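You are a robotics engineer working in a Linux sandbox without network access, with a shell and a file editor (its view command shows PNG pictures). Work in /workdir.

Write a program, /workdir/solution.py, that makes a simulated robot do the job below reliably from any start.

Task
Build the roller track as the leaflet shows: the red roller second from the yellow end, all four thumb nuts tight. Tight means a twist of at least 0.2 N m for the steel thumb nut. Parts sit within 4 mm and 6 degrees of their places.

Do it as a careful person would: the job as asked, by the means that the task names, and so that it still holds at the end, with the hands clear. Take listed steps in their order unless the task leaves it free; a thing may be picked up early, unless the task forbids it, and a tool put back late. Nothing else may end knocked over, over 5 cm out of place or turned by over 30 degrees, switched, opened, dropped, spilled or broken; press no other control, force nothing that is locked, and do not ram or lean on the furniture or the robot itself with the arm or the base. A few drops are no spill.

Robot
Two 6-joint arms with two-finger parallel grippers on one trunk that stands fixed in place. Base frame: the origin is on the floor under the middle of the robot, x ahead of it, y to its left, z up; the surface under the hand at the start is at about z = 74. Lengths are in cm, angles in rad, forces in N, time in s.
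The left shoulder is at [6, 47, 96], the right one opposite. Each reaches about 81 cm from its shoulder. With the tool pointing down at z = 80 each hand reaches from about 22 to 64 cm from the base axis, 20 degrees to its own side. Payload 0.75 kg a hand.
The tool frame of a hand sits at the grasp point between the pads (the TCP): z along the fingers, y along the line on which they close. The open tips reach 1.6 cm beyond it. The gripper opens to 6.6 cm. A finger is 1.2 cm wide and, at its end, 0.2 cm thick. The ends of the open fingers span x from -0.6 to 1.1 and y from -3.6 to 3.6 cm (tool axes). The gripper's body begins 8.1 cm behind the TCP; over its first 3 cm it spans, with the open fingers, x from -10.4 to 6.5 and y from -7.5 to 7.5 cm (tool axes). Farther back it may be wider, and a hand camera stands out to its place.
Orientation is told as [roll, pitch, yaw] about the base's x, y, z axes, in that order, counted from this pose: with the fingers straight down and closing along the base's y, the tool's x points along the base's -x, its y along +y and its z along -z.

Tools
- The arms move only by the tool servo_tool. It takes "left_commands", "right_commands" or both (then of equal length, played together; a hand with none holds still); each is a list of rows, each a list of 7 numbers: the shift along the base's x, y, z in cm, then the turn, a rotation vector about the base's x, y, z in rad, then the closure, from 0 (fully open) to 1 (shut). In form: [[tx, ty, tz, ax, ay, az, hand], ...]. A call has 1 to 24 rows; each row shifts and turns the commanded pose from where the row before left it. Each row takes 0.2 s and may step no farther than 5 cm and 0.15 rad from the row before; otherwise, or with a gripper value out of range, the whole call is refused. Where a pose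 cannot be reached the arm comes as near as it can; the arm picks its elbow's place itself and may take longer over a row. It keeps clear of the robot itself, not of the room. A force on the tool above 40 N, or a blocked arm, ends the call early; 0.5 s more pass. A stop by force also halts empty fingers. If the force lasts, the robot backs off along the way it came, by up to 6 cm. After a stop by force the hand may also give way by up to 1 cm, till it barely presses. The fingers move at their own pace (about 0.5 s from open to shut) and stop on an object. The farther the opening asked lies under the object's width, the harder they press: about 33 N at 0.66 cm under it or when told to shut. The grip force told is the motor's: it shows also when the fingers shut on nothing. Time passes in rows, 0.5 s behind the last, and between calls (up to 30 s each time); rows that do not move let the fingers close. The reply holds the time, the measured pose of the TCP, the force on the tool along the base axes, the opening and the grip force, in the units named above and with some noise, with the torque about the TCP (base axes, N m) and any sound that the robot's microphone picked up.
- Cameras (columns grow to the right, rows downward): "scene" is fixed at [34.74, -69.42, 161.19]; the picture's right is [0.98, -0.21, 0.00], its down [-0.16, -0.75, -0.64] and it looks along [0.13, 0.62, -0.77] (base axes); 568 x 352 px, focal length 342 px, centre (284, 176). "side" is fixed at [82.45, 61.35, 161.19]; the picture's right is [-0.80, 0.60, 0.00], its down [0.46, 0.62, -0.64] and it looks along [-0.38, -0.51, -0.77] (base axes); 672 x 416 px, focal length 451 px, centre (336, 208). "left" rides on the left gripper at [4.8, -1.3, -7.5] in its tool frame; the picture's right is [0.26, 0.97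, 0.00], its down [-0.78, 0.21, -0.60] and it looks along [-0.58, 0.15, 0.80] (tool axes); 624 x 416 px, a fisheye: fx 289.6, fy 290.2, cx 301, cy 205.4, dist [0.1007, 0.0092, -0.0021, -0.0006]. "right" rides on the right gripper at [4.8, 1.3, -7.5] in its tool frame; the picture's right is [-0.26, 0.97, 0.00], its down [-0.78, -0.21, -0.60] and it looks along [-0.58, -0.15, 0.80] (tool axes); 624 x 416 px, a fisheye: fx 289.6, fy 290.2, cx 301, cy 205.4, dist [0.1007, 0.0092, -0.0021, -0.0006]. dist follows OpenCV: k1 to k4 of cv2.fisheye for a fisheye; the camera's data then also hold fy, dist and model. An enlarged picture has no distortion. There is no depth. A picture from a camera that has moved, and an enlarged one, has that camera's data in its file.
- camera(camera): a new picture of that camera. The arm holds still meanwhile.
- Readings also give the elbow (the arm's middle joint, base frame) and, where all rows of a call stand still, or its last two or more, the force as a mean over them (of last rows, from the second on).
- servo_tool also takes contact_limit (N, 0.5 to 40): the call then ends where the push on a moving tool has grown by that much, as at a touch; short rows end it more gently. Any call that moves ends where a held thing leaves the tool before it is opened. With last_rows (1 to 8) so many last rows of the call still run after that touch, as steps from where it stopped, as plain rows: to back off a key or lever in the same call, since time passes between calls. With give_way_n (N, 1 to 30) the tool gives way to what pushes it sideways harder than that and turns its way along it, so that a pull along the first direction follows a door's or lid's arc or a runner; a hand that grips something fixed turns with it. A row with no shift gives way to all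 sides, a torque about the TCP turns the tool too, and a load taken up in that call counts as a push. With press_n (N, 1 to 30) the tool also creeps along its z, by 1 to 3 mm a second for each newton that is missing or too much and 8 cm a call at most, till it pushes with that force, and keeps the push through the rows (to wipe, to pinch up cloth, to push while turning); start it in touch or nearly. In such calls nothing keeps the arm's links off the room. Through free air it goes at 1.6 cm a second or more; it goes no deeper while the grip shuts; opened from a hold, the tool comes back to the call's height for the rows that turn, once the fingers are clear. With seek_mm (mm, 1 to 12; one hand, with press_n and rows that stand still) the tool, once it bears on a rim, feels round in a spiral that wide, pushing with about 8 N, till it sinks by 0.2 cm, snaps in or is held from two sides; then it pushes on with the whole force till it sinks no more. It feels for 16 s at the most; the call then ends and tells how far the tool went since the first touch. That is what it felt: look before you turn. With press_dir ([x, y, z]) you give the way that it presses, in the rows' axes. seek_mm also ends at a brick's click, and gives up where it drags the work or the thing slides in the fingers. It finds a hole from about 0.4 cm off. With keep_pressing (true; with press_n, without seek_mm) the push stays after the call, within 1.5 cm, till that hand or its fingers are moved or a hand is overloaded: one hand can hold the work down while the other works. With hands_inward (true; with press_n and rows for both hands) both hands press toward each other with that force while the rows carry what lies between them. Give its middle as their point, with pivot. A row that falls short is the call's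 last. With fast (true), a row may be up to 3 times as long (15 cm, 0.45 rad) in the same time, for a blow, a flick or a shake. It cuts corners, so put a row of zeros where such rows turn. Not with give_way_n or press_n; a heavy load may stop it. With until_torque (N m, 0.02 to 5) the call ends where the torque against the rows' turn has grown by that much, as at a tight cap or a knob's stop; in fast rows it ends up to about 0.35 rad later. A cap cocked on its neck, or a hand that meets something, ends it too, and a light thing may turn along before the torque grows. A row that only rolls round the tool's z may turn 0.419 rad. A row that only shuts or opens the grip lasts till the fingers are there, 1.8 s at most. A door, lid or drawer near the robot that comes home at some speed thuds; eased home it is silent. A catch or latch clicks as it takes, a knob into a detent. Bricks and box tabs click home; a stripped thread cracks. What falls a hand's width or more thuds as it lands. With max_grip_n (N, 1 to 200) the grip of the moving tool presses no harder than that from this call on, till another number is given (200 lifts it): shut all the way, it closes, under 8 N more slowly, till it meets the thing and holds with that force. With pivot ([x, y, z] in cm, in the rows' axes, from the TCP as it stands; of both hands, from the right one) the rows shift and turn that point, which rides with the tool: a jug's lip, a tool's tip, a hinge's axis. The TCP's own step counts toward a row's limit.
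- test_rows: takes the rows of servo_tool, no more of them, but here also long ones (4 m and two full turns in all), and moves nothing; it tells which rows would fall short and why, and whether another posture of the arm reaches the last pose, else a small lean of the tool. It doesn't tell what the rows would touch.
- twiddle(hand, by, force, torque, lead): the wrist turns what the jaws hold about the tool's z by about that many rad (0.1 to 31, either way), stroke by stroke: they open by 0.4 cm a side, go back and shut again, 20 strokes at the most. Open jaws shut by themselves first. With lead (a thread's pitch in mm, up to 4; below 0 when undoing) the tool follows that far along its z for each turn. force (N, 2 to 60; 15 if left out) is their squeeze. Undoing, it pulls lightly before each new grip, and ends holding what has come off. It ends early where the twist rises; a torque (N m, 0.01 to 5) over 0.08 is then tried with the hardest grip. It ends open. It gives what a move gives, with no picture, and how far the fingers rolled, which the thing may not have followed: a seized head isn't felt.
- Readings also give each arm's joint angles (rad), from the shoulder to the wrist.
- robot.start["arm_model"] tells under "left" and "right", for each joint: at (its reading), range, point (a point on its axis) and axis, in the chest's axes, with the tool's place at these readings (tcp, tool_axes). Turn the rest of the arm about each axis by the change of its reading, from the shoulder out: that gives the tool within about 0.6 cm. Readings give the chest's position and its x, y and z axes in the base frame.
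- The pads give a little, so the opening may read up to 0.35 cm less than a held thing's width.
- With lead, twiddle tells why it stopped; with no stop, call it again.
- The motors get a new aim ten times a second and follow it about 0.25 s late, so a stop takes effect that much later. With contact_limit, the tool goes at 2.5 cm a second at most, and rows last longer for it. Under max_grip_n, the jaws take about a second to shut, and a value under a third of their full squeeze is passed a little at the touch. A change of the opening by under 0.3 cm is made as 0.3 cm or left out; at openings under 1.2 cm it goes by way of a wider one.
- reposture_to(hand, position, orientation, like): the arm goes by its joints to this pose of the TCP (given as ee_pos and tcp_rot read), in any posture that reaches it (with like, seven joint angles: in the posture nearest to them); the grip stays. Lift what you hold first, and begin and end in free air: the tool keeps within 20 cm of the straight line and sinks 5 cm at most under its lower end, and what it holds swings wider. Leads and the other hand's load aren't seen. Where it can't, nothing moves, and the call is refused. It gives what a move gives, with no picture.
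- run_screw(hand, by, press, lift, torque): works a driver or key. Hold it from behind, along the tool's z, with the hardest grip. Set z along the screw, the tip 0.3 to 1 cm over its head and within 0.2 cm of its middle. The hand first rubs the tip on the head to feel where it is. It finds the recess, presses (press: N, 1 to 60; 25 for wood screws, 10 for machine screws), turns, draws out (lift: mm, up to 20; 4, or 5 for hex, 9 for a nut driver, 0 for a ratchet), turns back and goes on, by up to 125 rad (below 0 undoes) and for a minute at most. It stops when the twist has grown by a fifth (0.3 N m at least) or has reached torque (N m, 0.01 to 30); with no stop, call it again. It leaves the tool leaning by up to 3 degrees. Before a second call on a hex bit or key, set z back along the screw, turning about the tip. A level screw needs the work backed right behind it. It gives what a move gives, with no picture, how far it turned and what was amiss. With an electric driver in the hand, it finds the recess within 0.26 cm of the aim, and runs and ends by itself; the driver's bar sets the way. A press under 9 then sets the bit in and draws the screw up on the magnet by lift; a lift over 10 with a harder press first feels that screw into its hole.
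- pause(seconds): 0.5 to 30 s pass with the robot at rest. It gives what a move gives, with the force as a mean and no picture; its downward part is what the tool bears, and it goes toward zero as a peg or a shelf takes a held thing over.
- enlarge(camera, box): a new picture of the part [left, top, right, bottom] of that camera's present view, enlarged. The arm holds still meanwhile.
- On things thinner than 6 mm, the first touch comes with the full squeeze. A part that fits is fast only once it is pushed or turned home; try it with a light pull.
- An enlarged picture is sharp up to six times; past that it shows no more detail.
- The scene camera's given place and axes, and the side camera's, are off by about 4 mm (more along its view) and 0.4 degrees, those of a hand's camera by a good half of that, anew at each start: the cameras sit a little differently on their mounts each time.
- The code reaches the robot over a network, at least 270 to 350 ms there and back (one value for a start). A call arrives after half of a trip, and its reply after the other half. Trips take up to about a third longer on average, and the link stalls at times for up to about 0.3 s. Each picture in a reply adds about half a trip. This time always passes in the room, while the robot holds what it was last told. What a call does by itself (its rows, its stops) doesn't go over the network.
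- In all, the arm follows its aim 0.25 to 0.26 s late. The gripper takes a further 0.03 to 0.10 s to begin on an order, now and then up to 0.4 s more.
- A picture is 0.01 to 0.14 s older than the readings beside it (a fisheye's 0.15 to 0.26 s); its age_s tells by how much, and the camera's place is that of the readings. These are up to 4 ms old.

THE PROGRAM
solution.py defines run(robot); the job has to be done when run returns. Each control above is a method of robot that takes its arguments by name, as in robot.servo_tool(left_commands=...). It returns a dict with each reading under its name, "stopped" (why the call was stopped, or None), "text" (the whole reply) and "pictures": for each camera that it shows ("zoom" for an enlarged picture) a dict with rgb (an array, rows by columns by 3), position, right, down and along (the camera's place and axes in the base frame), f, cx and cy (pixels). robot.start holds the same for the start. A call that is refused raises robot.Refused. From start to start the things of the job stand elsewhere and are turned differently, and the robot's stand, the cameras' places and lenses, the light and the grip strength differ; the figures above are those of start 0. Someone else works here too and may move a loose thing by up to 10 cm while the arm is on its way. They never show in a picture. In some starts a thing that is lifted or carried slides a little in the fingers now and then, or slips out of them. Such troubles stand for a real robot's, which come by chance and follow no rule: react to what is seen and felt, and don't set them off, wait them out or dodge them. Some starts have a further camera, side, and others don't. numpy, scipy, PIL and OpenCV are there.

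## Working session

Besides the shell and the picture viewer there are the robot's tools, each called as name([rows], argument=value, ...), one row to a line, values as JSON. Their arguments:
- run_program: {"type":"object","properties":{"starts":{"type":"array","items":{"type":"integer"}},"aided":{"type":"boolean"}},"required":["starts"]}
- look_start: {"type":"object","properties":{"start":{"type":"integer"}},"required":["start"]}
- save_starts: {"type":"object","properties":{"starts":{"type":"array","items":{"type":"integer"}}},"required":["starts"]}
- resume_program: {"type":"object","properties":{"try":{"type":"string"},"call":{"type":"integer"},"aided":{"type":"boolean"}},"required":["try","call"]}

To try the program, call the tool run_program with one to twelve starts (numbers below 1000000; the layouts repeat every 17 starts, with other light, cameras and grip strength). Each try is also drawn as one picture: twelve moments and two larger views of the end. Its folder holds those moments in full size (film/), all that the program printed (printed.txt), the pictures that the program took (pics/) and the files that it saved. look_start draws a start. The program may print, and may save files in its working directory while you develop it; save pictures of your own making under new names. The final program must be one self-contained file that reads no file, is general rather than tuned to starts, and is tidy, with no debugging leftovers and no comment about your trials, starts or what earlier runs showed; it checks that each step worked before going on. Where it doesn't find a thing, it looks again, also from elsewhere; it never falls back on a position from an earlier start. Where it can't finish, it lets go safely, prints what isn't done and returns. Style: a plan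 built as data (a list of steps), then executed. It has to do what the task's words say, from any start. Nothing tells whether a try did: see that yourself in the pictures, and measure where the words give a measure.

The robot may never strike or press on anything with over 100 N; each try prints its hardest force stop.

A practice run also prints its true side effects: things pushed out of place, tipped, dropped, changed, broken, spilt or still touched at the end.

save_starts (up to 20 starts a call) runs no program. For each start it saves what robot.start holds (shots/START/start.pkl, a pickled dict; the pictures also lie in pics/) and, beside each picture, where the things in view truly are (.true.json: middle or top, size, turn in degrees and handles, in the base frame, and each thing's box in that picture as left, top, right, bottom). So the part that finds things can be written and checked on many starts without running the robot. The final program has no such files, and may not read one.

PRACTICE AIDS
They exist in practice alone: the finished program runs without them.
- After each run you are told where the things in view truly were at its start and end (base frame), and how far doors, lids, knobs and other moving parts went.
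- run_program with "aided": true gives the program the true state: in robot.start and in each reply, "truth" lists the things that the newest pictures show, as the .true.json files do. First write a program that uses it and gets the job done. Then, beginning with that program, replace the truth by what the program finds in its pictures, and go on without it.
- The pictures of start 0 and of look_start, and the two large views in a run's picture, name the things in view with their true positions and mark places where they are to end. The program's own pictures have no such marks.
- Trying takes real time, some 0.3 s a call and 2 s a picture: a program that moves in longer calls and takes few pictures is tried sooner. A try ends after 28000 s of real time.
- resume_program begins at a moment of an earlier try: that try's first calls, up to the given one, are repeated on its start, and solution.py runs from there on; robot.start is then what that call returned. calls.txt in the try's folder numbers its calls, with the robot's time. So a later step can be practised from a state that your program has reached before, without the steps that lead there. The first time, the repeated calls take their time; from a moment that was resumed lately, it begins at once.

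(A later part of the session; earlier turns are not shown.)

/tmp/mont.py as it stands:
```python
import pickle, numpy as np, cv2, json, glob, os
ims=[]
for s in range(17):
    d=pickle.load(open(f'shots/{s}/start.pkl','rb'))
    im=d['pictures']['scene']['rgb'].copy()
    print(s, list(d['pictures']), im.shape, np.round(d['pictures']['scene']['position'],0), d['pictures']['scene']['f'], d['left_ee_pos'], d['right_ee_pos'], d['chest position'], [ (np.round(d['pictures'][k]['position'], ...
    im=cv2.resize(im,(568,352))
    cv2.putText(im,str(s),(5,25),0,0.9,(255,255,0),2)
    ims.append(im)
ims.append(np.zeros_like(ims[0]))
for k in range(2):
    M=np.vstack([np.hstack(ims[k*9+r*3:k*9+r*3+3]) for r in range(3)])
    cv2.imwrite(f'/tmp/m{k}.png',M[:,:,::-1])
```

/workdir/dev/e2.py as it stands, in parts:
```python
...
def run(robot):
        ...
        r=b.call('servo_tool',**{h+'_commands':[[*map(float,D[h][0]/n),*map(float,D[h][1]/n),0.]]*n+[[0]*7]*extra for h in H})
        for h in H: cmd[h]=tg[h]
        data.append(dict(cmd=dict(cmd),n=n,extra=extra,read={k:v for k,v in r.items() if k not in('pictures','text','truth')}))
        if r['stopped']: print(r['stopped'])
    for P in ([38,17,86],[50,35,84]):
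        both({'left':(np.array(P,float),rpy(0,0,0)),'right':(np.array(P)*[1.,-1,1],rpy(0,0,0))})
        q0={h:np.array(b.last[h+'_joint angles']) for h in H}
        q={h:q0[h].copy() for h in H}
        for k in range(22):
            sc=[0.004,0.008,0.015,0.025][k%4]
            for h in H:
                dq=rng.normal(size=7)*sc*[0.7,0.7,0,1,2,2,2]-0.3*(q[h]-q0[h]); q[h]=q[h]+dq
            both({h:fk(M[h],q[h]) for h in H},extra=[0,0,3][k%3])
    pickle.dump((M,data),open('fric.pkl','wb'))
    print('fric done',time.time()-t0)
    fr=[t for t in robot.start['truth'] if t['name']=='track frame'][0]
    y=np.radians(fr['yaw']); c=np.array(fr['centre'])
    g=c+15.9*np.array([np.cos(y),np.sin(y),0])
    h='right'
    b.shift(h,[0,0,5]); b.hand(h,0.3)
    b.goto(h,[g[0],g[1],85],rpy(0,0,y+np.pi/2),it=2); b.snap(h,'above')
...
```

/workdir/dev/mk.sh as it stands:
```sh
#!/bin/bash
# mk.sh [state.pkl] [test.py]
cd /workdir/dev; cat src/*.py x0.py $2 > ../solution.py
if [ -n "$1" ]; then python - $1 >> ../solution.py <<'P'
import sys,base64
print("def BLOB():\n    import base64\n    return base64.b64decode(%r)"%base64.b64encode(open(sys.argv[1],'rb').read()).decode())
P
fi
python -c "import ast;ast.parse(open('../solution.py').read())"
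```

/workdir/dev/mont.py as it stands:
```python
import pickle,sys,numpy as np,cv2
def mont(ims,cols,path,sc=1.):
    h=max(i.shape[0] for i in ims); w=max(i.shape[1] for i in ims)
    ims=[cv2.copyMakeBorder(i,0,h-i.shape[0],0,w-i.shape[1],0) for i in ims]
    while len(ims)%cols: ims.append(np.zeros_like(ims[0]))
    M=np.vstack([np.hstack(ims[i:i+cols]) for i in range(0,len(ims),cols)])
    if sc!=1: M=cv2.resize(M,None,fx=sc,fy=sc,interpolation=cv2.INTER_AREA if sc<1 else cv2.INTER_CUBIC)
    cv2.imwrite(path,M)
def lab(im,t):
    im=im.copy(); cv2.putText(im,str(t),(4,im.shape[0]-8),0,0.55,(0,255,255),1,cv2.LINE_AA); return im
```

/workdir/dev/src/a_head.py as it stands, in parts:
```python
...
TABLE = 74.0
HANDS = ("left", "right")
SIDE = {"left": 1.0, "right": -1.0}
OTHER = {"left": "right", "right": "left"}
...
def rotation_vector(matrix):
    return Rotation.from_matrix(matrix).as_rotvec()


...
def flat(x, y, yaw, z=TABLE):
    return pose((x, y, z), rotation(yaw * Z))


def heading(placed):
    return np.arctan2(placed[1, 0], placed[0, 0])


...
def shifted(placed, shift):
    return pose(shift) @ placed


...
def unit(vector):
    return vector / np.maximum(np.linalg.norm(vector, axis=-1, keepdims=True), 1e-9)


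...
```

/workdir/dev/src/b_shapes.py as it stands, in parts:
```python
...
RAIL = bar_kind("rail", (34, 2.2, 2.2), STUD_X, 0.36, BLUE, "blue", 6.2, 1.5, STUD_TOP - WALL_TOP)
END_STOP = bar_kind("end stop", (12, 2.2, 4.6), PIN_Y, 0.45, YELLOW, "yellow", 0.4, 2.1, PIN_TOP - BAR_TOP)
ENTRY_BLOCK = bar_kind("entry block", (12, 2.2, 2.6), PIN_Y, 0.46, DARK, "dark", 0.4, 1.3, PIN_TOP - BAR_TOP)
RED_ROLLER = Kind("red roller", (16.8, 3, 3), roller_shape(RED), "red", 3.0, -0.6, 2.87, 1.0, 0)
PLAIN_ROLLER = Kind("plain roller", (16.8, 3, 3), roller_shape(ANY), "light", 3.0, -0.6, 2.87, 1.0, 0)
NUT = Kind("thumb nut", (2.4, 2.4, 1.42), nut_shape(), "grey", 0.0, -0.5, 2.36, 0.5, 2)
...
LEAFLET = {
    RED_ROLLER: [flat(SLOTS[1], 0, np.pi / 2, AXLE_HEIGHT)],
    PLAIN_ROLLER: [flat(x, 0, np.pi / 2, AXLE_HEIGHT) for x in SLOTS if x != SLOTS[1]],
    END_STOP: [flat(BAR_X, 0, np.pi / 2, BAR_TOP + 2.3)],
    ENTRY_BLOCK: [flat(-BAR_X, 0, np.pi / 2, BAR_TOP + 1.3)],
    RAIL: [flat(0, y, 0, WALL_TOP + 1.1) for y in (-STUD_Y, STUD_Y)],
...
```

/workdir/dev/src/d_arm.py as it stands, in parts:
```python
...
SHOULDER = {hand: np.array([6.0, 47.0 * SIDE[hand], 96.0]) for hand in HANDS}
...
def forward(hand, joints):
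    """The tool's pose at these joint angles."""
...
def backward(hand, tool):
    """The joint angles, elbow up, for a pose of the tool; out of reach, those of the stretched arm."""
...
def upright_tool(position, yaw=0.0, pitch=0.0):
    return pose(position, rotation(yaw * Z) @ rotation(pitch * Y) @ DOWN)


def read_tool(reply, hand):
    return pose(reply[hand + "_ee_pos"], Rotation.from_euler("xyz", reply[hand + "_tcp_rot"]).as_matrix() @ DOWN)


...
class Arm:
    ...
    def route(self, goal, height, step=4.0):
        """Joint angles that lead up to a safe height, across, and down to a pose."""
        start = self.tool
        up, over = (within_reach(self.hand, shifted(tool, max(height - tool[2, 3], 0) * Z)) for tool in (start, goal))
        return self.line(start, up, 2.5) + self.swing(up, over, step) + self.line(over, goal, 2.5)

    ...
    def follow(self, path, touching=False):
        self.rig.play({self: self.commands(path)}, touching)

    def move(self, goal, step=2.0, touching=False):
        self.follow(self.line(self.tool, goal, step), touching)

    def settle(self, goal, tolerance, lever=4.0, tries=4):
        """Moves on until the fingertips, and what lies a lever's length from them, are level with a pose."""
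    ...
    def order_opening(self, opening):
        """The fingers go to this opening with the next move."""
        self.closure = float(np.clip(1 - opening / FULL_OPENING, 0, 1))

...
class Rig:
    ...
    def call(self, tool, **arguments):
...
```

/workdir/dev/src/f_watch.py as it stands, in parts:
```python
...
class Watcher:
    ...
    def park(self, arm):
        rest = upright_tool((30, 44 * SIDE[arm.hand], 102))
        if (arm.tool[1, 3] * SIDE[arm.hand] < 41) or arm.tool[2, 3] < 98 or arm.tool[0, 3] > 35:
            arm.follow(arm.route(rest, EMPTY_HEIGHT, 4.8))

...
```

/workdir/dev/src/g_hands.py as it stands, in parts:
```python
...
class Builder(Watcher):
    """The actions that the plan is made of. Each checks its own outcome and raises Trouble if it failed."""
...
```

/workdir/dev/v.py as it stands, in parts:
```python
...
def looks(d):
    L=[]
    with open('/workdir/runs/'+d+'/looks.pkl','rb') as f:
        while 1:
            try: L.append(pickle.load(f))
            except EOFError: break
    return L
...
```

```bash
cd /workdir/dev; cat > q1.py <<'E'
# true vs believed offset of the held part from its seat, at each look while held above the frame
from ld import *
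from v import looks
import sys
NAMES={'guide rail':RAIL,'end stop':END_STOP,'entry block':ENTRY_BLOCK,'brake roller':RED_ROLLER,'plain roller':PLAIN_ROLLER,'steel thumb nut':NUT}
KN={k.name:k for k in LEAFLET}; SEATS=[s for k,ss in LEAFLET.items() for s in ss]
def rows(d):
  L=looks(d); F=None
  for m in L:
    T=m['truth']
    if not T: continue
    for t in T:
        if t['name']=='track frame': F=flat(*t['centre'][:2],np.radians(t['yaw']))
    for i,(n,pl,held,mo) in enumerate(m['parts']):
        if held is not None and m['fits']:
            bel=m['camera']@m['fits'][0][1]; seat=m['frame']@SEATS[i]
            if np.linalg.norm((bel-seat)[:2,3])>1.5: continue
            c=[t for t in T if NAMES.get(t['name']) is KN[n]]
            if not c: continue
            t=min(c,key=lambda t:np.linalg.norm(np.array(t['centre'])-bel[:3,3]))
            Ft=flat(*F[:2,3],heading(m['frame']))
            yield m['call'],n,m['hand'],(bel-seat)[:3,3]*10,(np.array(t['centre'])-(Ft@SEATS[i])[:3,3])*10,t['yaw'],t['tilt'],np.degrees(heading(bel)),np.degrees(heading(m['frame']))
if __name__=='__main__':
  np.set_printoptions(precision=1)
  for r in rows(sys.argv[1]):
    if len(sys.argv)<3 or sys.argv[2] in r[1]: print(*r[:7],'%.1f %.1f'%r[7:])
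E
python q1.py 017_start204 entry; python q1.py 017_start204 nut;  awk '/STEP mount thumb nut 2/{f=1} f{print} /STEP free/{if(f)exit}' ../runs/017_start204/report.txt | cut -c1-150
```

```text
418 entry block left [ 0.9 -1.7 36.8] [ 0. -2. 36.] -89.0 1 -179.2 -89.6
425 entry block left [-0.7 -0.2 28.1] [-1.  0. 27.] -89.0 0 -179.3 -89.6
430 entry block left [ 0.3 -0.  26.1] [ 1.  0. 25.] -90.0 1 -179.5 -89.6
436 entry block left [ 2.   0.4 48. ] [ 2.  0. 47.] -89.0 1 -179.1 -89.6
442 entry block left [ 0.2 -0.5 26.5] [ 0. -1. 27.] -90.0 0 -179.7 -89.6
448 entry block left [ 1.8 -2.7 47.3] [ 2. -3. 46.] -90.0 2 -179.9 -89.6
453 entry block left [ 1.  -0.4 27. ] [ 1. -1. 27.] -90.0 0 -180.0 -89.6
504 entry block left [ 1.6 -1.3 38. ] [ 1.9 -1.  37. ] -88.0 2 -178.4 -89.7
509 entry block left [ 0.4 -0.3 26.1] [ 1. -1. 26.] -89.0 0 -179.7 -89.7
515 entry block left [ 1.7 -1.2 43.6] [ 1. -2. 43.] -89.0 1 -179.7 -89.7
520 entry block left [-0.  -0.4 25.7] [-0. -1. 25.] -90.0 0 180.0 -89.6
525 entry block left [ 0.4 -0.8  1.8] [-0. -1.  0.] -89.0 0 -179.7 -89.6
592 thumb nut left [ 3.2 -1.2 62.5] [ 3.5 -1.6 61.9] 107.0 0 -30.1 -89.7
596 thumb nut left [-0.1  0.4 15.7] [-0.4 -0.5 14.9] 107.0 0 -30.0 -89.7
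599 thumb nut left [-0.1  0.1  7.3] [-0.4 -0.5  5.9] 106.0 0 -30.0 -89.7
665 thumb nut left [-0.4  1.8 56.6] [-0.1  0.2 55.9] 76.0 1 -0.0 -89.5
670 thumb nut left [-0.7  0.4 17.2] [-0.  -0.8 15.9] 76.0 1 0.2 -89.4
676 thumb nut left [ 1.2  1.3 63. ] [ 1.   0.2 61.9] 76.0 0 0.3 -89.4
683 thumb nut left [-1.4 -1.7 16.6] [-1.  -2.8 14.9] 76.0 2 0.1 -89.5
689 thumb nut left [-1.5  1.8 64.3] [-0.   0.2 61.9] 76.0 1 0.0 -89.5
692 thumb nut left [ 0.3 -0.  15.5] [ 2.  -0.8 13.9] 76.0 3 0.2 -89.4
744 thumb nut left [ 1.3 -0.4 58.4] [ 0.9 -0.8 57.9] 76.0 0 0.4 -89.5
751 thumb nut left [ 0.2 -1.1 15.1] [-0.1 -1.8 14.9] 76.0 1 0.2 -89.5
756 thumb nut left [-0.2  0.6  6.7] [-0.1  0.2  5.9] 75.0 0 0.1 -89.5
818 thumb nut right [-0.7 -2.8 50.6] [ 0.1 -3.3 49.9] -95.0 1 59.9 -89.5
824 thumb nut right [ 0.2 -0.1 16.1] [ 1.2 -0.3 14.9] -95.0 1 60.4 -89.5
826 thumb nut right [-0.2  0.3  7.7] [ 0.2 -0.3  5.9] -97.0 0 61.0 -89.5
885 thumb nut right [ 0.2 -1.4 57. ] [ 1.2 -0.7 56.9] 9.0 1 0.0 -89.6
891 thumb nut right [-0.7 -0.3 15.5] [ 0.2  0.3 14.9] 9.0 1 0.2 -89.5
893 thumb nut right [-0.5 -0.3  7.7] [0.2 0.3 5.9] 11.0 0 0.5 -89.5
 656 1122.7 STEP mount thumb nut 2
 656 1122.7 TAKE thumb nut left 0.00 [46.5 24.  74.7] to [48.  10.1 82.3] mounting
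 658 1126.4   part thumb nut q 0.90 n 78 [ 0.5  0.5  0.   0.2  0.1 -0. ]
 662 1131.8    opening 2.34 33.0 [ 0.3  1.1 -0.4]
 663 1131.8   held thumb nut q 0.84 n 45 [-0.2  0.3 -0.8  0.   7.   0.2] [0.2 0.  1.2]
 665 1135.9   held thumb nut q 0.87 n 46 [ 0.2  0.1 -0.5 -0.1 12.4  0.1] [0.2 0.  1.2]
 665 1135.9   frame left q 0.55 n 196 [-1.   0.6 -0.4  0.8  3.  -0.1]
 670 1141.4   held thumb nut q 0.87 n 45 [ 0.2 -0.1 -0.4  0.4  9.8 -0.1] [0.2 0.  1.1]
 671 1143.2    insert thumb nut -0.2 0.15 0.89 [ 2.1 -1.3] [ 2.1 27.5  9.1  0.6 -4.5 -0.6]
 672 1148.2    insert thumb nut -0.2 0.25 0.89 [ 2.4 -1.7] [ 0.1 -2.8 13.4 -1.8 -6.3  3.6]
 673 1153.2    insert thumb nut -0.2 0.35 0.88 [ 3.  -1.9] [-1.5 -1.6 10.5 -1.6 -0.4 10. ]
 674 1158.2    insert thumb nut -0.2 None 0.87 [ 3.2 -1.4] [ 0.9  2.   3.4 -0.1  6.1  9.3]
 676 1159.8   held thumb nut q 0.80 n 45 [ 0.1 -0.1 -0.3  0.3 10.  -0.1] [0.2 0.  1.1]
 676 1159.8   frame left q 0.66 n 173 [-0.4  1.5 -0.5  4.   1.5 -1.2]
 683 1167.4   held thumb nut q 0.87 n 45 [ 0.2 -0.  -0.4  0.3  9.7 -0.1] [0.3 0.  1.1]
 684 1169.1    insert thumb nut -0.2 0.15 0.95 [-0.3 -1.2] [-3.3 31.8  2.9  1.  -8.1 -1.4]
 685 1174.1    insert thumb nut -0.2 0.25 0.94 [ 1.1 -1.7] [-3.8  0.3  9.4 -0.1 -7.9  5.4]
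 686 1179.1    insert thumb nut -0.2 0.35 0.94 [ 1.5 -1.5] [-1.5  4.   2.1  0.7  1.1  9. ]
 687 1184.2    insert thumb nut -0.2 None 0.95 [ 2.2 -1.4] [-1.2  0.7  8.8  2.7 -4.   4. ]
 689 1185.9   held thumb nut q 0.87 n 45 [ 0.  -0.  -0.1  0.1  8.6 -0.1] [0.3 0.  1. ]
 689 1185.9   frame left q 0.56 n 204 [-0.9  0.7 -0.3  1.4  2.7 -0.2]
 692 1189.3   held thumb nut q 0.91 n 45 [ 0.1 -0.  -0.3 -0.   7.2 -0. ] [0.3 0.  1. ]
 693 1191.0    insert thumb nut -0.2 0.15 0.87 [ 1.8 -1. ] [ -1.4  25.5  12.5   3.3 -10.4   0.8]
 694 1196.1    insert thumb nut -0.2 0.25 0.83 [ 2.6 -1.5] [-1.  -5.3 16.5  3.4 -9.5  2. ]
 695 1201.1    insert thumb nut -0.2 0.35 0.76 [ 2.5 -1.6] [ -0.4  -8.9  21.1   0.8 -13.8   7.1]
 696 1206.1    insert thumb nut -0.2 None 0.56 [ 0.7 -0.6] [ -2.9 -11.   18.5  -0.2 -19.4   5.2]
 696 1206.1 TROUBLE mount thumb nut 2 the thumb nut does not go in
 696 1206.1 STEP free the hands
```

```bash
cd /workdir/dev; cat > t5.py <<'E'
def run(robot):
    b=Builder(robot); LOG=[]; rnd=np.random.default_rng(1)
    def log(a,tag,goal):
        r=b.rig.reply; LOG.append(dict(tag=tag,hand=a.hand,command=a.command.copy(),lead=a.lead.copy(),joints=a.joints,F=np.r_[r[a.hand+'_wrist_force'],r[a.hand+'_ft_torque']],err=(a.tool-goal)[:3,3],goal=goal))
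    T=robot.start['truth']; things=np.array([t['centre'][:2] for t in T if 'rail' not in t['name']])
    for h,a in b.rig.arms.items():
        b.park(b.rig.arms[OTHER[h]]); a.order_opening(0)
        for x,y,yaw in ((48,10,0),(39,16,0),(28,10,1.0),(44,2,-1.0),(30,0,0)):
            g=upright_tool((x,y*SIDE[h],88),yaw*SIDE[h])
            for k in range(3):
                a.follow(a.route(shifted(g,np.r_[rnd.normal(size=2)*.2,4]),90,3)); up=shifted(g,1.15*Z); a.move(up); log(a,'arrive',up); a.settle(up,0.13,4,5); log(a,'settled',up)
                if k==0: a.move(g,1.0,touching=True); log(a,'down',g)
                else:
                    for z in (0.75,0.35,0): a.move(shifted(g,z*Z),1.0,touching=True); log(a,'step%.2f'%z,shifted(g,z*Z))
        # press on the table
        for p in ((36,58),(50,55)):
            p=np.array(p)*(1,SIDE[h])
            if np.linalg.norm(things-p,axis=1).min()<12 or p[1]<-52: p=p*(1,0.88)
            if np.linalg.norm(things-p,axis=1).min()<8: continue
            g=upright_tool((*p,TABLE+1.85)); a.follow(a.route(shifted(g,2*Z),90))
            for z in (1,.5,.2,0,-.2,-.4,-.6,-.8,-1.1,-1.4,-.8,-.4,0,.4,1):
                a.move(shifted(g,z*Z),1.0,touching=True); b.rig.call('pause',seconds=0.6); log(a,'press',shifted(g,z*Z))
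    pickle.dump(LOG,open('log.pkl','wb'))
E
./mk.sh "" t5.py
```

```text
(no output)
```

run_program(starts=[204,202], aided=true)

```text
start 204: the program crashed; ended at 146 s after 113 calls; force stops 1, the hardest at 43 N; side effects: none; picture: runs/018_start204/film.png
truly, at the start (base frame, cm): track frame middle [54.4, 0.6, 78.0], turned -87.0 degrees; plain roller middle [64.3, 37.8, 76.1], turned -127.0 degrees; plain roller middle [60.7, 33.0, 76.1], turned -127.0 degrees; plain roller middle [60.6, -27.1, 76.1], turned -71.0 degrees; plain roller middle [62.5, -32.8, 76.1], turned -71.0 degrees; brake roller middle [57.1, 28.1, 76.1], turned -127.0 degrees; plain roller middle [64.4, -38.5, 76.1], turned -71.0 degrees; guide rail middle [32.0, -0.6, 75.1], turned -88.0 degrees; guide rail middle [36.8, 0.8, 75.1], turned -89.0 degrees; end stop middle [40.1, 38.7, 76.3], turned -91.0 degrees; entry block middle [36.1, 28.8, 75.3], turned -136.0 degrees; steel thumb nut middle [35.3, -27.3, 74.7], turned 8.0 degrees; steel thumb nut middle [45.9, -25.2, 74.7], turned 80.0 degrees; steel thumb nut middle [35.3, -22.5, 74.7], turned 21.0 degrees; steel thumb nut middle [32.8, -40.5, 74.7], turned -155.0 degrees; roller rest middle [62.5, -32.8, 74.5], turned -71.0 degrees
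truly, at the end (base frame, cm): track frame middle [54.4, 0.6, 78.0], turned -87.0 degrees; plain roller middle [64.3, 37.8, 76.1], turned -127.0 degrees; plain roller middle [60.7, 33.0, 76.1], turned -127.0 degrees; plain roller middle [60.6, -27.1, 76.1], turned -71.0 degrees; plain roller middle [62.5, -32.8, 76.1], turned -71.0 degrees; brake roller middle [57.1, 28.1, 76.1], turned -127.0 degrees; plain roller middle [64.4, -38.5, 76.1], turned -71.0 degrees; guide rail middle [32.0, -0.6, 75.1], turned -88.0 degrees; guide rail middle [36.8, 0.8, 75.1], turned -89.0 degrees; end stop middle [40.1, 38.7, 76.3], turned -91.0 degrees; entry block middle [36.1, 28.8, 75.3], turned -136.0 degrees; steel thumb nut middle [35.3, -27.3, 74.7], turned 8.0 degrees; steel thumb nut middle [45.9, -25.2, 74.7], turned 80.0 degrees; steel thumb nut middle [35.3, -22.5, 74.7], turned 21.0 degrees; steel thumb nut middle [32.8, -40.5, 74.7], turned -155.0 degrees; roller rest middle [60.7, 33.0, 74.5], turned -127.0 degrees
Traceback (most recent call last):
  File "solution.py", line 1842, in run
    a.move(shifted(g,z*Z),1.0,touching=True); b.rig.call('pause',seconds=0.6); log(a,'press',shifted(g,z*Z))
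    ~~~~~~^^^^^^^^^^^^^^^^^^^^^^^^^^^^^^^^^^
  File "solution.py", line 734, in move
    self.follow(self.line(self.tool, goal, step), touching)
    ~~~~~~~~~~~^^^^^^^^^^^^^^^^^^^^^^^^^^^^^^^^^^^^^^^^^^^^
  File "solution.py", line 731, in follow
    self.rig.play({self: self.commands(path)}, touching)
    ~~~~~~~~~~~~~^^^^^^^^^^^^^^^^^^^^^^^^^^^^^^^^^^^^^^^
  File "solution.py", line 811, in play
    raise Trouble(f"a move was stopped: {stopped}")
<run_path>.Trouble: a move was stopped: stopped in row 2 (left hand): the force on the tool passed its limit at 43 N (the readings are from after the stop); the commanded pose is now the measured one

start 202: the program crashed; ended at 149 s after 111 calls; force stops 1, the hardest at 40 N; side effects: none; picture: runs/018_start202/film.png
truly, at the start (base frame, cm): track frame middle [51.0, 0.0, 78.0], turned -92.0 degrees; plain roller middle [54.7, 39.6, 76.1], turned -105.0 degrees; plain roller middle [53.2, 33.8, 76.1], turned -105.0 degrees; plain roller middle [55.6, -23.3, 76.1], turned -91.0 degrees; plain roller middle [55.5, -29.3, 76.1], turned -91.0 degrees; brake roller middle [51.6, 28.0, 76.1], turned -105.0 degrees; plain roller middle [55.4, -35.3, 76.1], turned -91.0 degrees; guide rail middle [29.1, 1.9, 75.1], turned -90.0 degrees; guide rail middle [35.6, 2.5, 75.1], turned -93.0 degrees; end stop middle [33.8, 44.5, 76.3], turned 28.0 degrees; entry block middle [35.6, 29.1, 75.3], turned 164.0 degrees; steel thumb nut middle [32.4, -26.7, 74.7], turned 127.0 degrees; steel thumb nut middle [44.5, -46.4, 74.7], turned 106.0 degrees; steel thumb nut middle [37.2, -19.4, 74.7], turned -77.0 degrees; steel thumb nut middle [40.2, -30.0, 74.7], turned -122.0 degrees; roller rest middle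 [55.5, -29.3, 74.5], turned -91.0 degrees
truly, at the end (base frame, cm): track frame middle [51.0, 0.0, 78.0], turned -92.0 degrees; plain roller middle [54.7, 39.6, 76.1], turned -105.0 degrees; plain roller middle [53.2, 33.8, 76.1], turned -105.0 degrees; plain roller middle [55.6, -23.3, 76.1], turned -91.0 degrees; plain roller middle [55.5, -29.3, 76.1], turned -91.0 degrees; brake roller middle [51.6, 28.0, 76.1], turned -105.0 degrees; plain roller middle [55.4, -35.3, 76.1], turned -91.0 degrees; guide rail middle [29.1, 1.9, 75.1], turned -90.0 degrees; guide rail middle [35.6, 2.5, 75.1], turned -93.0 degrees; end stop middle [33.8, 44.5, 76.3], turned 28.0 degrees; entry block middle [35.6, 29.1, 75.3], turned 164.0 degrees; steel thumb nut middle [32.4, -26.7, 74.7], turned 127.0 degrees; steel thumb nut middle [44.5, -46.4, 74.7], turned 106.0 degrees; steel thumb nut middle [37.2, -19.4, 74.7], turned -77.0 degrees; steel thumb nut middle [40.2, -30.0, 74.7], turned -122.0 degrees; roller rest middle [53.2, 33.8, 74.5], turned -105.0 degrees
Traceback (most recent call last):
  File "solution.py", line 1842, in run
    a.move(shifted(g,z*Z),1.0,touching=True); b.rig.call('pause',seconds=0.6); log(a,'press',shifted(g,z*Z))
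    ~~~~~~^^^^^^^^^^^^^^^^^^^^^^^^^^^^^^^^^^
  File "solution.py", line 734, in move
    self.follow(self.line(self.tool, goal, step), touching)
    ~~~~~~~~~~~^^^^^^^^^^^^^^^^^^^^^^^^^^^^^^^^^^^^^^^^^^^^
  File "solution.py", line 731, in follow
    self.rig.play({self: self.commands(path)}, touching)
    ~~~~~~~~~~~~~^^^^^^^^^^^^^^^^^^^^^^^^^^^^^^^^^^^^^^^
  File "solution.py", line 811, in play
    raise Trouble(f"a move was stopped: {stopped}")
<run_path>.Trouble: a move was stopped: stopped in row 2 (left hand): the force on the tool passed its limit at 40 N (the readings are from after the stop); the commanded pose is now the measured one
```

```bash
cd /workdir/dev; ls ../runs/018_start204; tail -3 ../runs/018_start204/calls.txt | cut -c1-300; python - <<'E'
s=open('t5.py').read()
s=s.replace("for z in (1,.5,.2,0,-.2,-.4,-.6,-.8,-1.1,-1.4,-.8,-.4,0,.4,1):\n                a.move(shifted(g,z*Z),1.0,touching=True); b.rig.call('pause',seconds=0.6); log(a,'press',shifted(g,z*Z))",
"""z=1.6
            for k in range(22):
                z-=.2; a.move(shifted(g,z*Z),1.0,touching=True); b.rig.call('pause',seconds=0.6); log(a,'press',shifted(g,z*Z))
                if LOG[-1]['F'][2]>24 or LOG[-1]['err'][2]>.9: break
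            pickle.dump(LOG,open('log.pkl','wb'))""").replace("((36,58),(50,55))","((40,58),(58,55))")
open('t5.py','w').write(s)
E
./mk.sh "" t5.py
```

```text
calls.txt
film
film.png
pics
printed.txt
report.txt
solution.py
111 142.5 s servo_tool
112 143.9 s pause
113 145.4 s servo_tool
```

run_program(starts=[204,202], aided=true)

```text
start 204: the program ran to its end; ended at 411 s after 315 calls; force stops 0; side effects: none; picture: runs/019_start204/film.png
truly, at the start (base frame, cm): track frame middle [54.4, 0.6, 78.0], turned -87.0 degrees; plain roller middle [64.3, 37.8, 76.1], turned -127.0 degrees; plain roller middle [60.7, 33.0, 76.1], turned -127.0 degrees; plain roller middle [60.6, -27.1, 76.1], turned -71.0 degrees; plain roller middle [62.5, -32.8, 76.1], turned -71.0 degrees; brake roller middle [57.1, 28.1, 76.1], turned -127.0 degrees; plain roller middle [64.4, -38.5, 76.1], turned -71.0 degrees; guide rail middle [32.0, -0.6, 75.1], turned -88.0 degrees; guide rail middle [36.8, 0.8, 75.1], turned -89.0 degrees; end stop middle [40.1, 38.7, 76.3], turned -91.0 degrees; entry block middle [36.1, 28.8, 75.3], turned -136.0 degrees; steel thumb nut middle [35.3, -27.3, 74.7], turned 8.0 degrees; steel thumb nut middle [45.9, -25.2, 74.7], turned 80.0 degrees; steel thumb nut middle [35.3, -22.5, 74.7], turned 21.0 degrees; steel thumb nut middle [32.8, -40.5, 74.7], turned -155.0 degrees; roller rest middle [62.5, -32.8, 74.5], turned -71.0 degrees
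truly, at the end (base frame, cm): track frame middle [54.4, 0.6, 78.0], turned -87.0 degrees; plain roller middle [64.3, 37.8, 76.1], turned -127.0 degrees; plain roller middle [60.7, 33.0, 76.1], turned -127.0 degrees; plain roller middle [60.6, -27.1, 76.1], turned -71.0 degrees; plain roller middle [62.5, -32.8, 76.1], turned -71.0 degrees; brake roller middle [57.1, 28.1, 76.1], turned -127.0 degrees; plain roller middle [64.4, -38.5, 76.1], turned -71.0 degrees; guide rail middle [32.0, -0.6, 75.1], turned -88.0 degrees; guide rail middle [36.8, 0.8, 75.1], turned -89.0 degrees; end stop middle [40.1, 38.7, 76.3], turned -91.0 degrees; entry block middle [36.1, 28.8, 75.3], turned -136.0 degrees; steel thumb nut middle [35.3, -27.3, 74.7], turned 8.0 degrees; steel thumb nut middle [45.9, -25.2, 74.7], turned 80.0 degrees; steel thumb nut middle [35.3, -22.5, 74.7], turned 21.0 degrees; steel thumb nut middle [32.8, -40.5, 74.7], turned -155.0 degrees; roller rest middle [62.5, -32.8, 74.5], turned -71.0 degrees

start 202: the program ran to its end; ended at 375 s after 280 calls; force stops 0; side effects: none; picture: runs/019_start202/film.png
truly, at the start (base frame, cm): track frame middle [51.0, 0.0, 78.0], turned -92.0 degrees; plain roller middle [54.7, 39.6, 76.1], turned -105.0 degrees; plain roller middle [53.2, 33.8, 76.1], turned -105.0 degrees; plain roller middle [55.6, -23.3, 76.1], turned -91.0 degrees; plain roller middle [55.5, -29.3, 76.1], turned -91.0 degrees; brake roller middle [51.6, 28.0, 76.1], turned -105.0 degrees; plain roller middle [55.4, -35.3, 76.1], turned -91.0 degrees; guide rail middle [29.1, 1.9, 75.1], turned -90.0 degrees; guide rail middle [35.6, 2.5, 75.1], turned -93.0 degrees; end stop middle [33.8, 44.5,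 76.3], turned 28.0 degrees; entry block middle [35.6, 29.1, 75.3], turned 164.0 degrees; steel thumb nut middle [32.4, -26.7, 74.7], turned 127.0 degrees; steel thumb nut middle [44.5, -46.4, 74.7], turned 106.0 degrees; steel thumb nut middle [37.2, -19.4, 74.7], turned -77.0 degrees; steel thumb nut middle [40.2, -30.0, 74.7], turned -122.0 degrees; roller rest middle [55.5, -29.3, 74.5], turned -91.0 degrees
truly, at the end (base frame, cm): track frame middle [51.0, 0.0, 78.0], turned -92.0 degrees; plain roller middle [54.7, 39.6, 76.1], turned -105.0 degrees; plain roller middle [53.2, 33.8, 76.1], turned -105.0 degrees; plain roller middle [55.6, -23.3, 76.1], turned -91.0 degrees; plain roller middle [55.5, -29.3, 76.1], turned -91.0 degrees; brake roller middle [51.6, 28.0, 76.1], turned -105.0 degrees; plain roller middle [55.4, -35.3, 76.1], turned -91.0 degrees; guide rail middle [29.1, 1.9, 75.1], turned -90.0 degrees; guide rail middle [35.6, 2.5, 75.1], turned -93.0 degrees; end stop middle [33.8, 44.5, 76.3], turned 28.0 degrees; entry block middle [35.6, 29.1, 75.3], turned 164.0 degrees; steel thumb nut middle [32.4, -26.7, 74.7], turned 127.0 degrees; steel thumb nut middle [44.5, -46.4, 74.7], turned 106.0 degrees; steel thumb nut middle [37.2, -19.4, 74.7], turned -77.0 degrees; steel thumb nut middle [40.2, -30.0, 74.7], turned -122.0 degrees; roller rest middle [55.5, -29.3, 74.5], turned -91.0 degrees
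```

```bash
cd /workdir/dev; cat > q2.py <<'E'
from ld import *
np.set_printoptions(precision=1)
def jac(h,q):
    T=forward(h,q); J=[]
    for i in range(6):
        U=forward(h,q+1e-5*np.eye(6)[i]); J.append(np.r_[(U-T)[:3,3]/100,rotation_vector(U[:3,:3]@T[:3,:3].T)]/1e-5)
    return np.array(J).T
def rad(l):
    r=unit((l['goal'][:3,3]-SHOULDER[l['hand']])*(1,1,0)); return 10*np.array([l['err']@r,l['err']@np.cross(Z,r)*SIDE[l['hand']],l['err'][2]])
if __name__=='__main__':
 for s in (204,202):
  L=pickle.load(open(f'../runs/019_start{s}/log.pkl','rb'))
  for tag in ('arrive','settled','down','step0.75','step0.35','step0.00'):
    E=np.array([rad(l) for l in L if l['tag']==tag]); print(s,tag,len(E),'mean',E.mean(0),'sd',E.std(0),'max',np.abs(E).max(0))
  for h in HANDS:
    A=[l for l in L if l['hand']==h]; tau=np.array([-jac(h,l['joints']).T@l['F'] for l in A]); lead=np.array([l['command']-l['joints'] for l in A])
    pr=np.array([l['tag']=='press' for l in A])
    print(h,'k',[('%.1f'%np.polyfit(lead[pr,i],tau[pr,i],1)[0],'%.2f'%np.corrcoef(lead[pr,i],tau[pr,i])[0,1]) for i in range(6)])
  if s==204:
   for l in L:
    if l['tag']=='press' and l['hand']=='left': print(l['goal'][:3,3],rad(l),l['F'][:3],l['lead']*1e3,(l['command']-l['joints'])*1e3,-jac('left',l['joints']).T@l['F'])
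E
python q2.py
```

```text
204 arrive 30 mean [0.8 0.1 3.8] sd [1.9 1.4 6.9] max [ 5.1  3.1 32.9]
204 settled 30 mean [-0.4  0.2 -1. ] sd [1.7 0.5 3.4] max [ 8.9  1.2 17.3]
204 down 10 mean [0.3 0.1 0.4] sd [1.2 0.5 1.7] max [1.9 1.  4.5]
204 step0.75 20 mean [-0.5 -0.  -0.6] sd [2.1 0.7 3. ] max [ 8.6  2.  11. ]
204 step0.35 20 mean [-0.3  0.   0.5] sd [2.  0.7 2.6] max [8.5 2.3 7.9]
204 step0.00 20 mean [-0.3  0.1  0.6] sd [1.9 0.8 4.6] max [ 6.6  2.2 15.4]
left k [('-3.9', '-0.13'), ('79.3', '0.46'), ('-10.7', '-0.09'), ('2.7', '0.32'), ('-2.9', '-0.08'), ('-0.7', '-0.33')]
right k [('33.5', '0.42'), ('152.2', '0.78'), ('114.1', '0.34'), ('-2.2', '-0.18'), ('70.4', '0.53'), ('-0.3', '-0.08')]
[40.  58.  77.2] [-3.5  0.6  2.1] [1.9 1.3 4.1] [ 11.9  27.1  -4.8 -22.2  -6.   24.2] [  45.5  141.2  -17.1  -49.  -112.1   79. ] [ 0.3  1.6  1.5 -0.   0.2 -0. ]
[40. 58. 77.] [-2.5  0.2  2.2] [-5.3 -2.1  2.9] [  8.7  26.4 -18.4 -21.4  -2.5  24.4] [  42.2  139.9  -29.5  -48.2 -109.2   79.2] [-0.2 -0.2 -2.1  0.  -1.3  0. ]
[40.  58.  76.8] [-1.4 -0.2  2.7] [-2.8 -1.2  3.4] [  8.2  27.5 -17.3 -22.7   0.4  25. ] [  41.6  140.6  -28.1  -49.4 -106.1   77.7] [-0.2  0.4 -0.9  0.1 -0.8  0.1]
[40.  58.  76.6] [-0.8 -0.1  3.3] [-0.1  0.   3.2] [  7.9  30.1 -17.4 -21.8   7.9  24.1] [ 41.4 142.2 -28.6 -48.5 -97.2  74.9] [-0.1  0.9  0.3  0.1 -0.2  0.1]
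[40.  58.  76.4] [-2.6  0.2  2.8] [-2.9 -0.8  2.4] [  8.8  27.9 -17.6 -21.8   3.2  28. ] [  42.3  139.7  -28.8  -48.5 -101.7   78.8] [ 0.1  0.3 -0.8 -0.  -0.5 -0. ]
[40.  58.  76.2] [-2.6  0.2  3.5] [-3.  -0.6  3.8] [  8.3  29.  -16.6 -20.7  -8.8  26.6] [  42.3  141.4  -28.8  -48.6 -111.3   80.9] [ 0.2  0.5 -0.9 -0.  -0.8 -0. ]
[40. 58. 76.] [-2.2  0.1  3. ] [-2.4 -0.3  4.4] [  8.3  27.9 -16.7 -22.1  -5.7  27.8] [  42.5  139.7  -28.3  -50.  -108.2   82.3] [ 0.2  0.8 -0.6 -0.  -0.8 -0. ]
[40.  58.  75.8] [-2.   0.3  4.1] [-1.  -0.3  3.8] [  8.4  31.2 -17.1 -20.   -6.   26.3] [  42.7  142.9  -29.2  -47.9 -108.1   82.8] [ 0.   0.9  0.  -0.1 -0.4 -0. ]
[40.  58.  75.6] [-2.1  0.   3.9] [-2.7 -0.5  4.2] [  8.3  30.  -15.9 -22.3  -8.6  30.2] [  42.7  141.4  -27.9  -50.2 -110.4   86.8] [ 0.2  0.7 -0.7 -0.  -0.8 -0.1]
[40.  58.  75.4] [-1.7  0.2  3.7] [-0.4 -0.6  3. ] [  8.5  29.8 -16.8 -22.   -5.3  30.2] [  43.1  140.7  -28.3  -49.9 -107.1   87. ] [-0.1  0.7  0.  -0.1 -0.4 -0. ]
[40.  58.  75.2] [-1.6  0.4  3.9] [-0.5  0.7  3.1] [  9.8  30.7 -17.1 -23.9  -3.1  33.1] [  44.   141.2  -28.8  -51.3 -105.2   89.1] [ 0.3  0.8  0.2  0.1 -0.3  0. ]
[40. 58. 75.] [-1.4  0.3  5.5] [-0.1  0.1 12.1] [  8.2  35.4 -18.1 -20.6  -6.1  27.8] [  42.7  145.5  -29.6  -47.9 -108.    84.1] [ 0.1  3.9  1.7 -0.  -0.3 -0.1]
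[40.  58.  74.8] [-1.3  0.3  7.4] [-2.8 -0.8 15.4] [  8.7  41.3 -19.3 -21.8  -8.9  29.3] [  43.2  151.1  -30.9  -49.2 -110.5   85.6] [ 0.1  4.5  1.  -0.  -0.9 -0. ]
[40.  58.  74.6] [-1.1  0.4  9.3] [-3.8 -0.5 22.2] [  7.9  46.7 -20.  -18.4 -12.9  25.7] [  42.7  157.   -32.7  -46.9 -111.9   81.3] [ 0.3  6.7  1.7  0.  -1.1 -0.1]
[58.  55.  77.2] [ -6.4  -1.  -10.1] [-13.6  -1.8   1.4] [ -5.8  -0.5 -17.    6.4   3.4  -7. ] [ 24.8 109.3 -64.1 -22.1 -42.3  29.7] [ 0.1 -1.8 -4.3  0.1 -2.6  0. ]
[58. 55. 77.] [-2.3 -1.1 -5.6] [-4.7 -0.7 -3.1] [ -5.2 -24.5  -8.3   5.5  -5.    1.5] [ 25.8  83.8 -50.4 -23.  -54.2  38.6] [ 0.  -2.4 -2.3 -0.1 -0.8 -0. ]
[58.  55.  76.8] [-3.5 -1.4 -5.2] [ 6.7  2.6 -1.7] [ -5.4 -20.4  -1.6   4.9  -1.    3.7] [ 26.4  88.5 -44.6 -25.8 -50.1  42.7] [0.7 0.6 2.2 0.4 1.6 0.1]
[58.  55.  76.6] [-1.5 -1.  -2.7] [-2.3 -0.9 -1.3] [ -5.  -16.3 -11.8   4.9  -0.9   2.2] [ 26.9  92.3 -54.1 -24.5 -45.2  40.6] [-0.3 -1.1 -1.1 -0.2 -0.4 -0. ]
[58.  55.  76.4] [-3.6 -1.2 -6.7] [2.9 1.3 2.8] [ -4.8   5.1 -12.3   5.1   2.3   3.6] [ 26.9 112.6 -54.  -23.9 -43.5  40.7] [0.4 1.9 1.6 0.2 0.4 0. ]
[58.  55.  76.2] [-3.2 -0.9 -4.6] [-0.2  0.2 -2.6] [ -4.4 -19.9 -13.3   5.1  -2.6   3.8] [ 26.5  87.6 -53.5 -21.7 -49.7  38.9] [ 0.1 -1.4 -0.7  0.1 -0.   0. ]
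[58. 55. 76.] [-2.  -1.3 -2.6] [ 7.1  0.3 -2.1] [ -5.6 -15.9 -12.6   6.2  -0.2  -5.2] [ 25.4  92.1 -53.4 -20.6 -47.1  30. ] [-0.4  0.1  1.7 -0.1  1.2  0. ]
[58.  55.  75.8] [-2.4 -1.1 -2.7] [0.9 0.3 9.3] [ -5.   14.5 -17.5   4.9   6.9   3.1] [ 26.3 123.4 -60.2 -22.3 -37.1  38.7] [ 0.1  4.9  2.5 -0.  -0.  -0. ]
[58.  55.  75.6] [-2.4 -1.1 -0.7] [-7.8 -0.2 10.6] [ -4.5  17.3 -15.3   3.9   5.2   9. ] [ 26.7 126.2 -58.  -23.2 -38.8  44.6] [ 0.4  4.2  0.2  0.3 -1.4  0.1]
[58.  55.  75.4] [-2.3 -1.   1.1] [-6.5 -0.1 14.9] [ -4.3  20.4 -14.7   3.   -6.6   3.2] [ 27.1 129.2 -57.3 -24.2 -50.7  39. ] [ 0.4  6.3  1.3  0.2 -1.5  0. ]
[58.  55.  75.2] [-2.2 -1.   3. ] [-8.7 -0.7 18.4] [ -4.2  23.7 -14.1   3.  -10.5   3. ] [ 27.3 132.5 -56.7 -24.2 -54.6  38.8] [ 0.4  7.6  1.4  0.1 -2.  -0. ]
[58. 55. 75.] [-2.1 -0.9  4.9] [-11.3  -1.6  21.2] [ -4.2  27.1 -13.7   3.  -14.3   2.9] [ 27.4 135.9 -56.1 -24.2 -58.4  38.9] [ 0.1  8.5  1.1  0.  -2.6 -0. ]
[58.  55.  74.8] [-2.  -0.9  6.8] [-14.7  -1.9  23.7] [ -4.   30.8 -13.8   3.  -17.9   2.9] [ 27.6 139.3 -55.6 -24.2 -62.3  38.9] [ 0.1  9.1  0.5  0.1 -3.3  0. ]
[58.  55.  74.6] [-2.  -0.9  8.8] [-9.4 -1.4 28. ] [ -4.   34.4 -13.5   3.  -21.8   2.9] [ 27.6 143.5 -56.6 -24.4 -64.6  39. ] [ 0.  12.1  3.2  0.  -2.5 -0. ]
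202 arrive 30 mean [ 0.4 -0.   1.4] sd [1.6 1.  5. ] max [ 5.2  3.  20.7]
202 settled 30 mean [ 0.1 -0.   1.2] sd [0.7 0.6 3.1] max [ 2.5  1.7 12.4]
202 down 10 mean [-0.6 -0.1  0. ] sd [1.1 0.8 1.6] max [2.4 1.5 3. ]
202 step0.75 20 mean [-0.1  0.1  0.3] sd [0.9 0.8 3.2] max [ 2.1  1.8 10.4]
202 step0.35 20 mean [0.3 0.1 1.4] sd [1.1 0.7 3.6] max [ 3.3  1.7 13.9]
202 step0.00 20 mean [0.3 0.1 1.6] sd [1.4 0.6 3.9] max [ 4.2  1.6 13.5]
left k [('18.5', '0.23'), ('170.5', '0.70'), ('100.1', '0.56'), ('1.0', '0.08'), ('15.0', '0.14'), ('-0.2', '-0.06')]
right k [('54.8', '0.52'), ('512.5', '0.89'), ('237.4', '0.55'), ('23.0', '0.50'), ('45.2', '0.40'), ('1.9', '0.18')]
```

```bash
cd /workdir/dev; cat > q3.py <<'E'
from ld import *
import zlib
np.set_printoptions(precision=0)
for f in sorted(glob.glob(f'../runs/{sys.argv[1]}/state_*'))[::int(sys.argv[2])]:
    S=pickle.loads(zlib.decompress(open(f,'rb').read()))
    print(f[-8:-4],'%-22s'%S['tag'][:22],*[((S['arms'][h][2]-backward(h,read_tool(S['reply'],h))-S['arms'][h][0])*1e3).round().astype(int) for h in HANDS])
E
python q3.py 017_start204 2;python q3.py 017_start203 3; grep NOTE ../runs/019_start204/report.txt | cut -c1-250 | head
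```

```text
0035 lay each rail ready    [ -5   5 -20  16   1  -4] [  3 -11   9  -9 -15   1]
0119 lay each thumb nut rea [ 11 -15  10 -23 -22  15] [  8   2  -9 -21  -3  20]
0247 mount red roller 1     [  9   3  11 -19 -31  10] [  9   2   8 -12 -19  11]
0293 mount plain roller 2   [ 19   4  -3 -18  -1  19] [ -2   4 -26   5  11  -4]
0334 mount plain roller 4   [ 20   7  -4 -18  -2  20] [  0   1 -36   7  21  -2]
0381 mount end stop 1       [  5   3 -29  -8  18   7] [ 7  9  2 -4 -5  1]
0457 free the hands         [  5   5 -21 -10   4   5] [ 8  8 -5 -4 -8  5]
0493 mount entry block 1    [ 11  -5  12 -14 -17   9] [ 14  -9  12 -15  -5  10]
0553 mount rail 2           [ 13 -15   6 -21 -26  19] [ 13   1   6 -13 -11   9]
0603 tighten thumb nut 1    [ 14  -5  -6 -24 -15  27] [ 13   1   7 -14  -9   9]
0696 free the hands         [  0 -23  -3   0  -1  -3] [ 12   1   7 -13  -9   7]
0732 mount thumb nut 2      [-10 -16  -4   4  -2  -7] [ 16 -16  11 -14  -5  12]
0806 mount thumb nut 3      [  2 -34  -5   3  -6  -6] [ 15  -4   4 -13  -9  11]
0874 mount thumb nut 4      [ -1 -17 -16   3  -2  -5] [ -2 -20 -11   3   7   2]
0950 check the track        [ -1 -17 -16   3  -3  -5] [ -1 -29  -7   3  -4  -1]
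0035 lay each rail ready    [ -3   1 -13  17  -7  -6] [  1  -3   1  -9 -10   1]
0188 draw the frame nearer  [ 24  22 -17 -49 -10  66] [  8   5  -5 -12  -2  11]
0256 draw the frame nearer  [ 20  11   2 -19 -17  27] [  7   1 -18 -15   4  18]
0354 mount plain roller 2   [ 21  21   9 -23 -17  22] [ -4   3 -21   7   7  -8]
0420 mount plain roller 5   [  0  20 -35   2  17  -1] [  6   5  -5 -14   0  11]
0500 mount rail 1           [  4  19 -37  -4  15   3] [  2   8   1  -8 -10   3]
0574 tighten thumb nut 1    [  3  11 -22 -26  -2  22] [  4  -7   0 -12 -14  11]
0713 mount thumb nut 3      [  0 -23 -12  -2   6  -1] [  8  -5   1 -14 -17  11]
0798 tighten thumb nut 4    [ -1 -13 -19  -2   2  -3] [  0 -29  -6   2  -5   1]
  74   93.2 NOTE left hand out of reach, approached as far as the arm can: row 1 (row 1: the arm is stretched; short by 1.0 cm and 0.017 rad)
```

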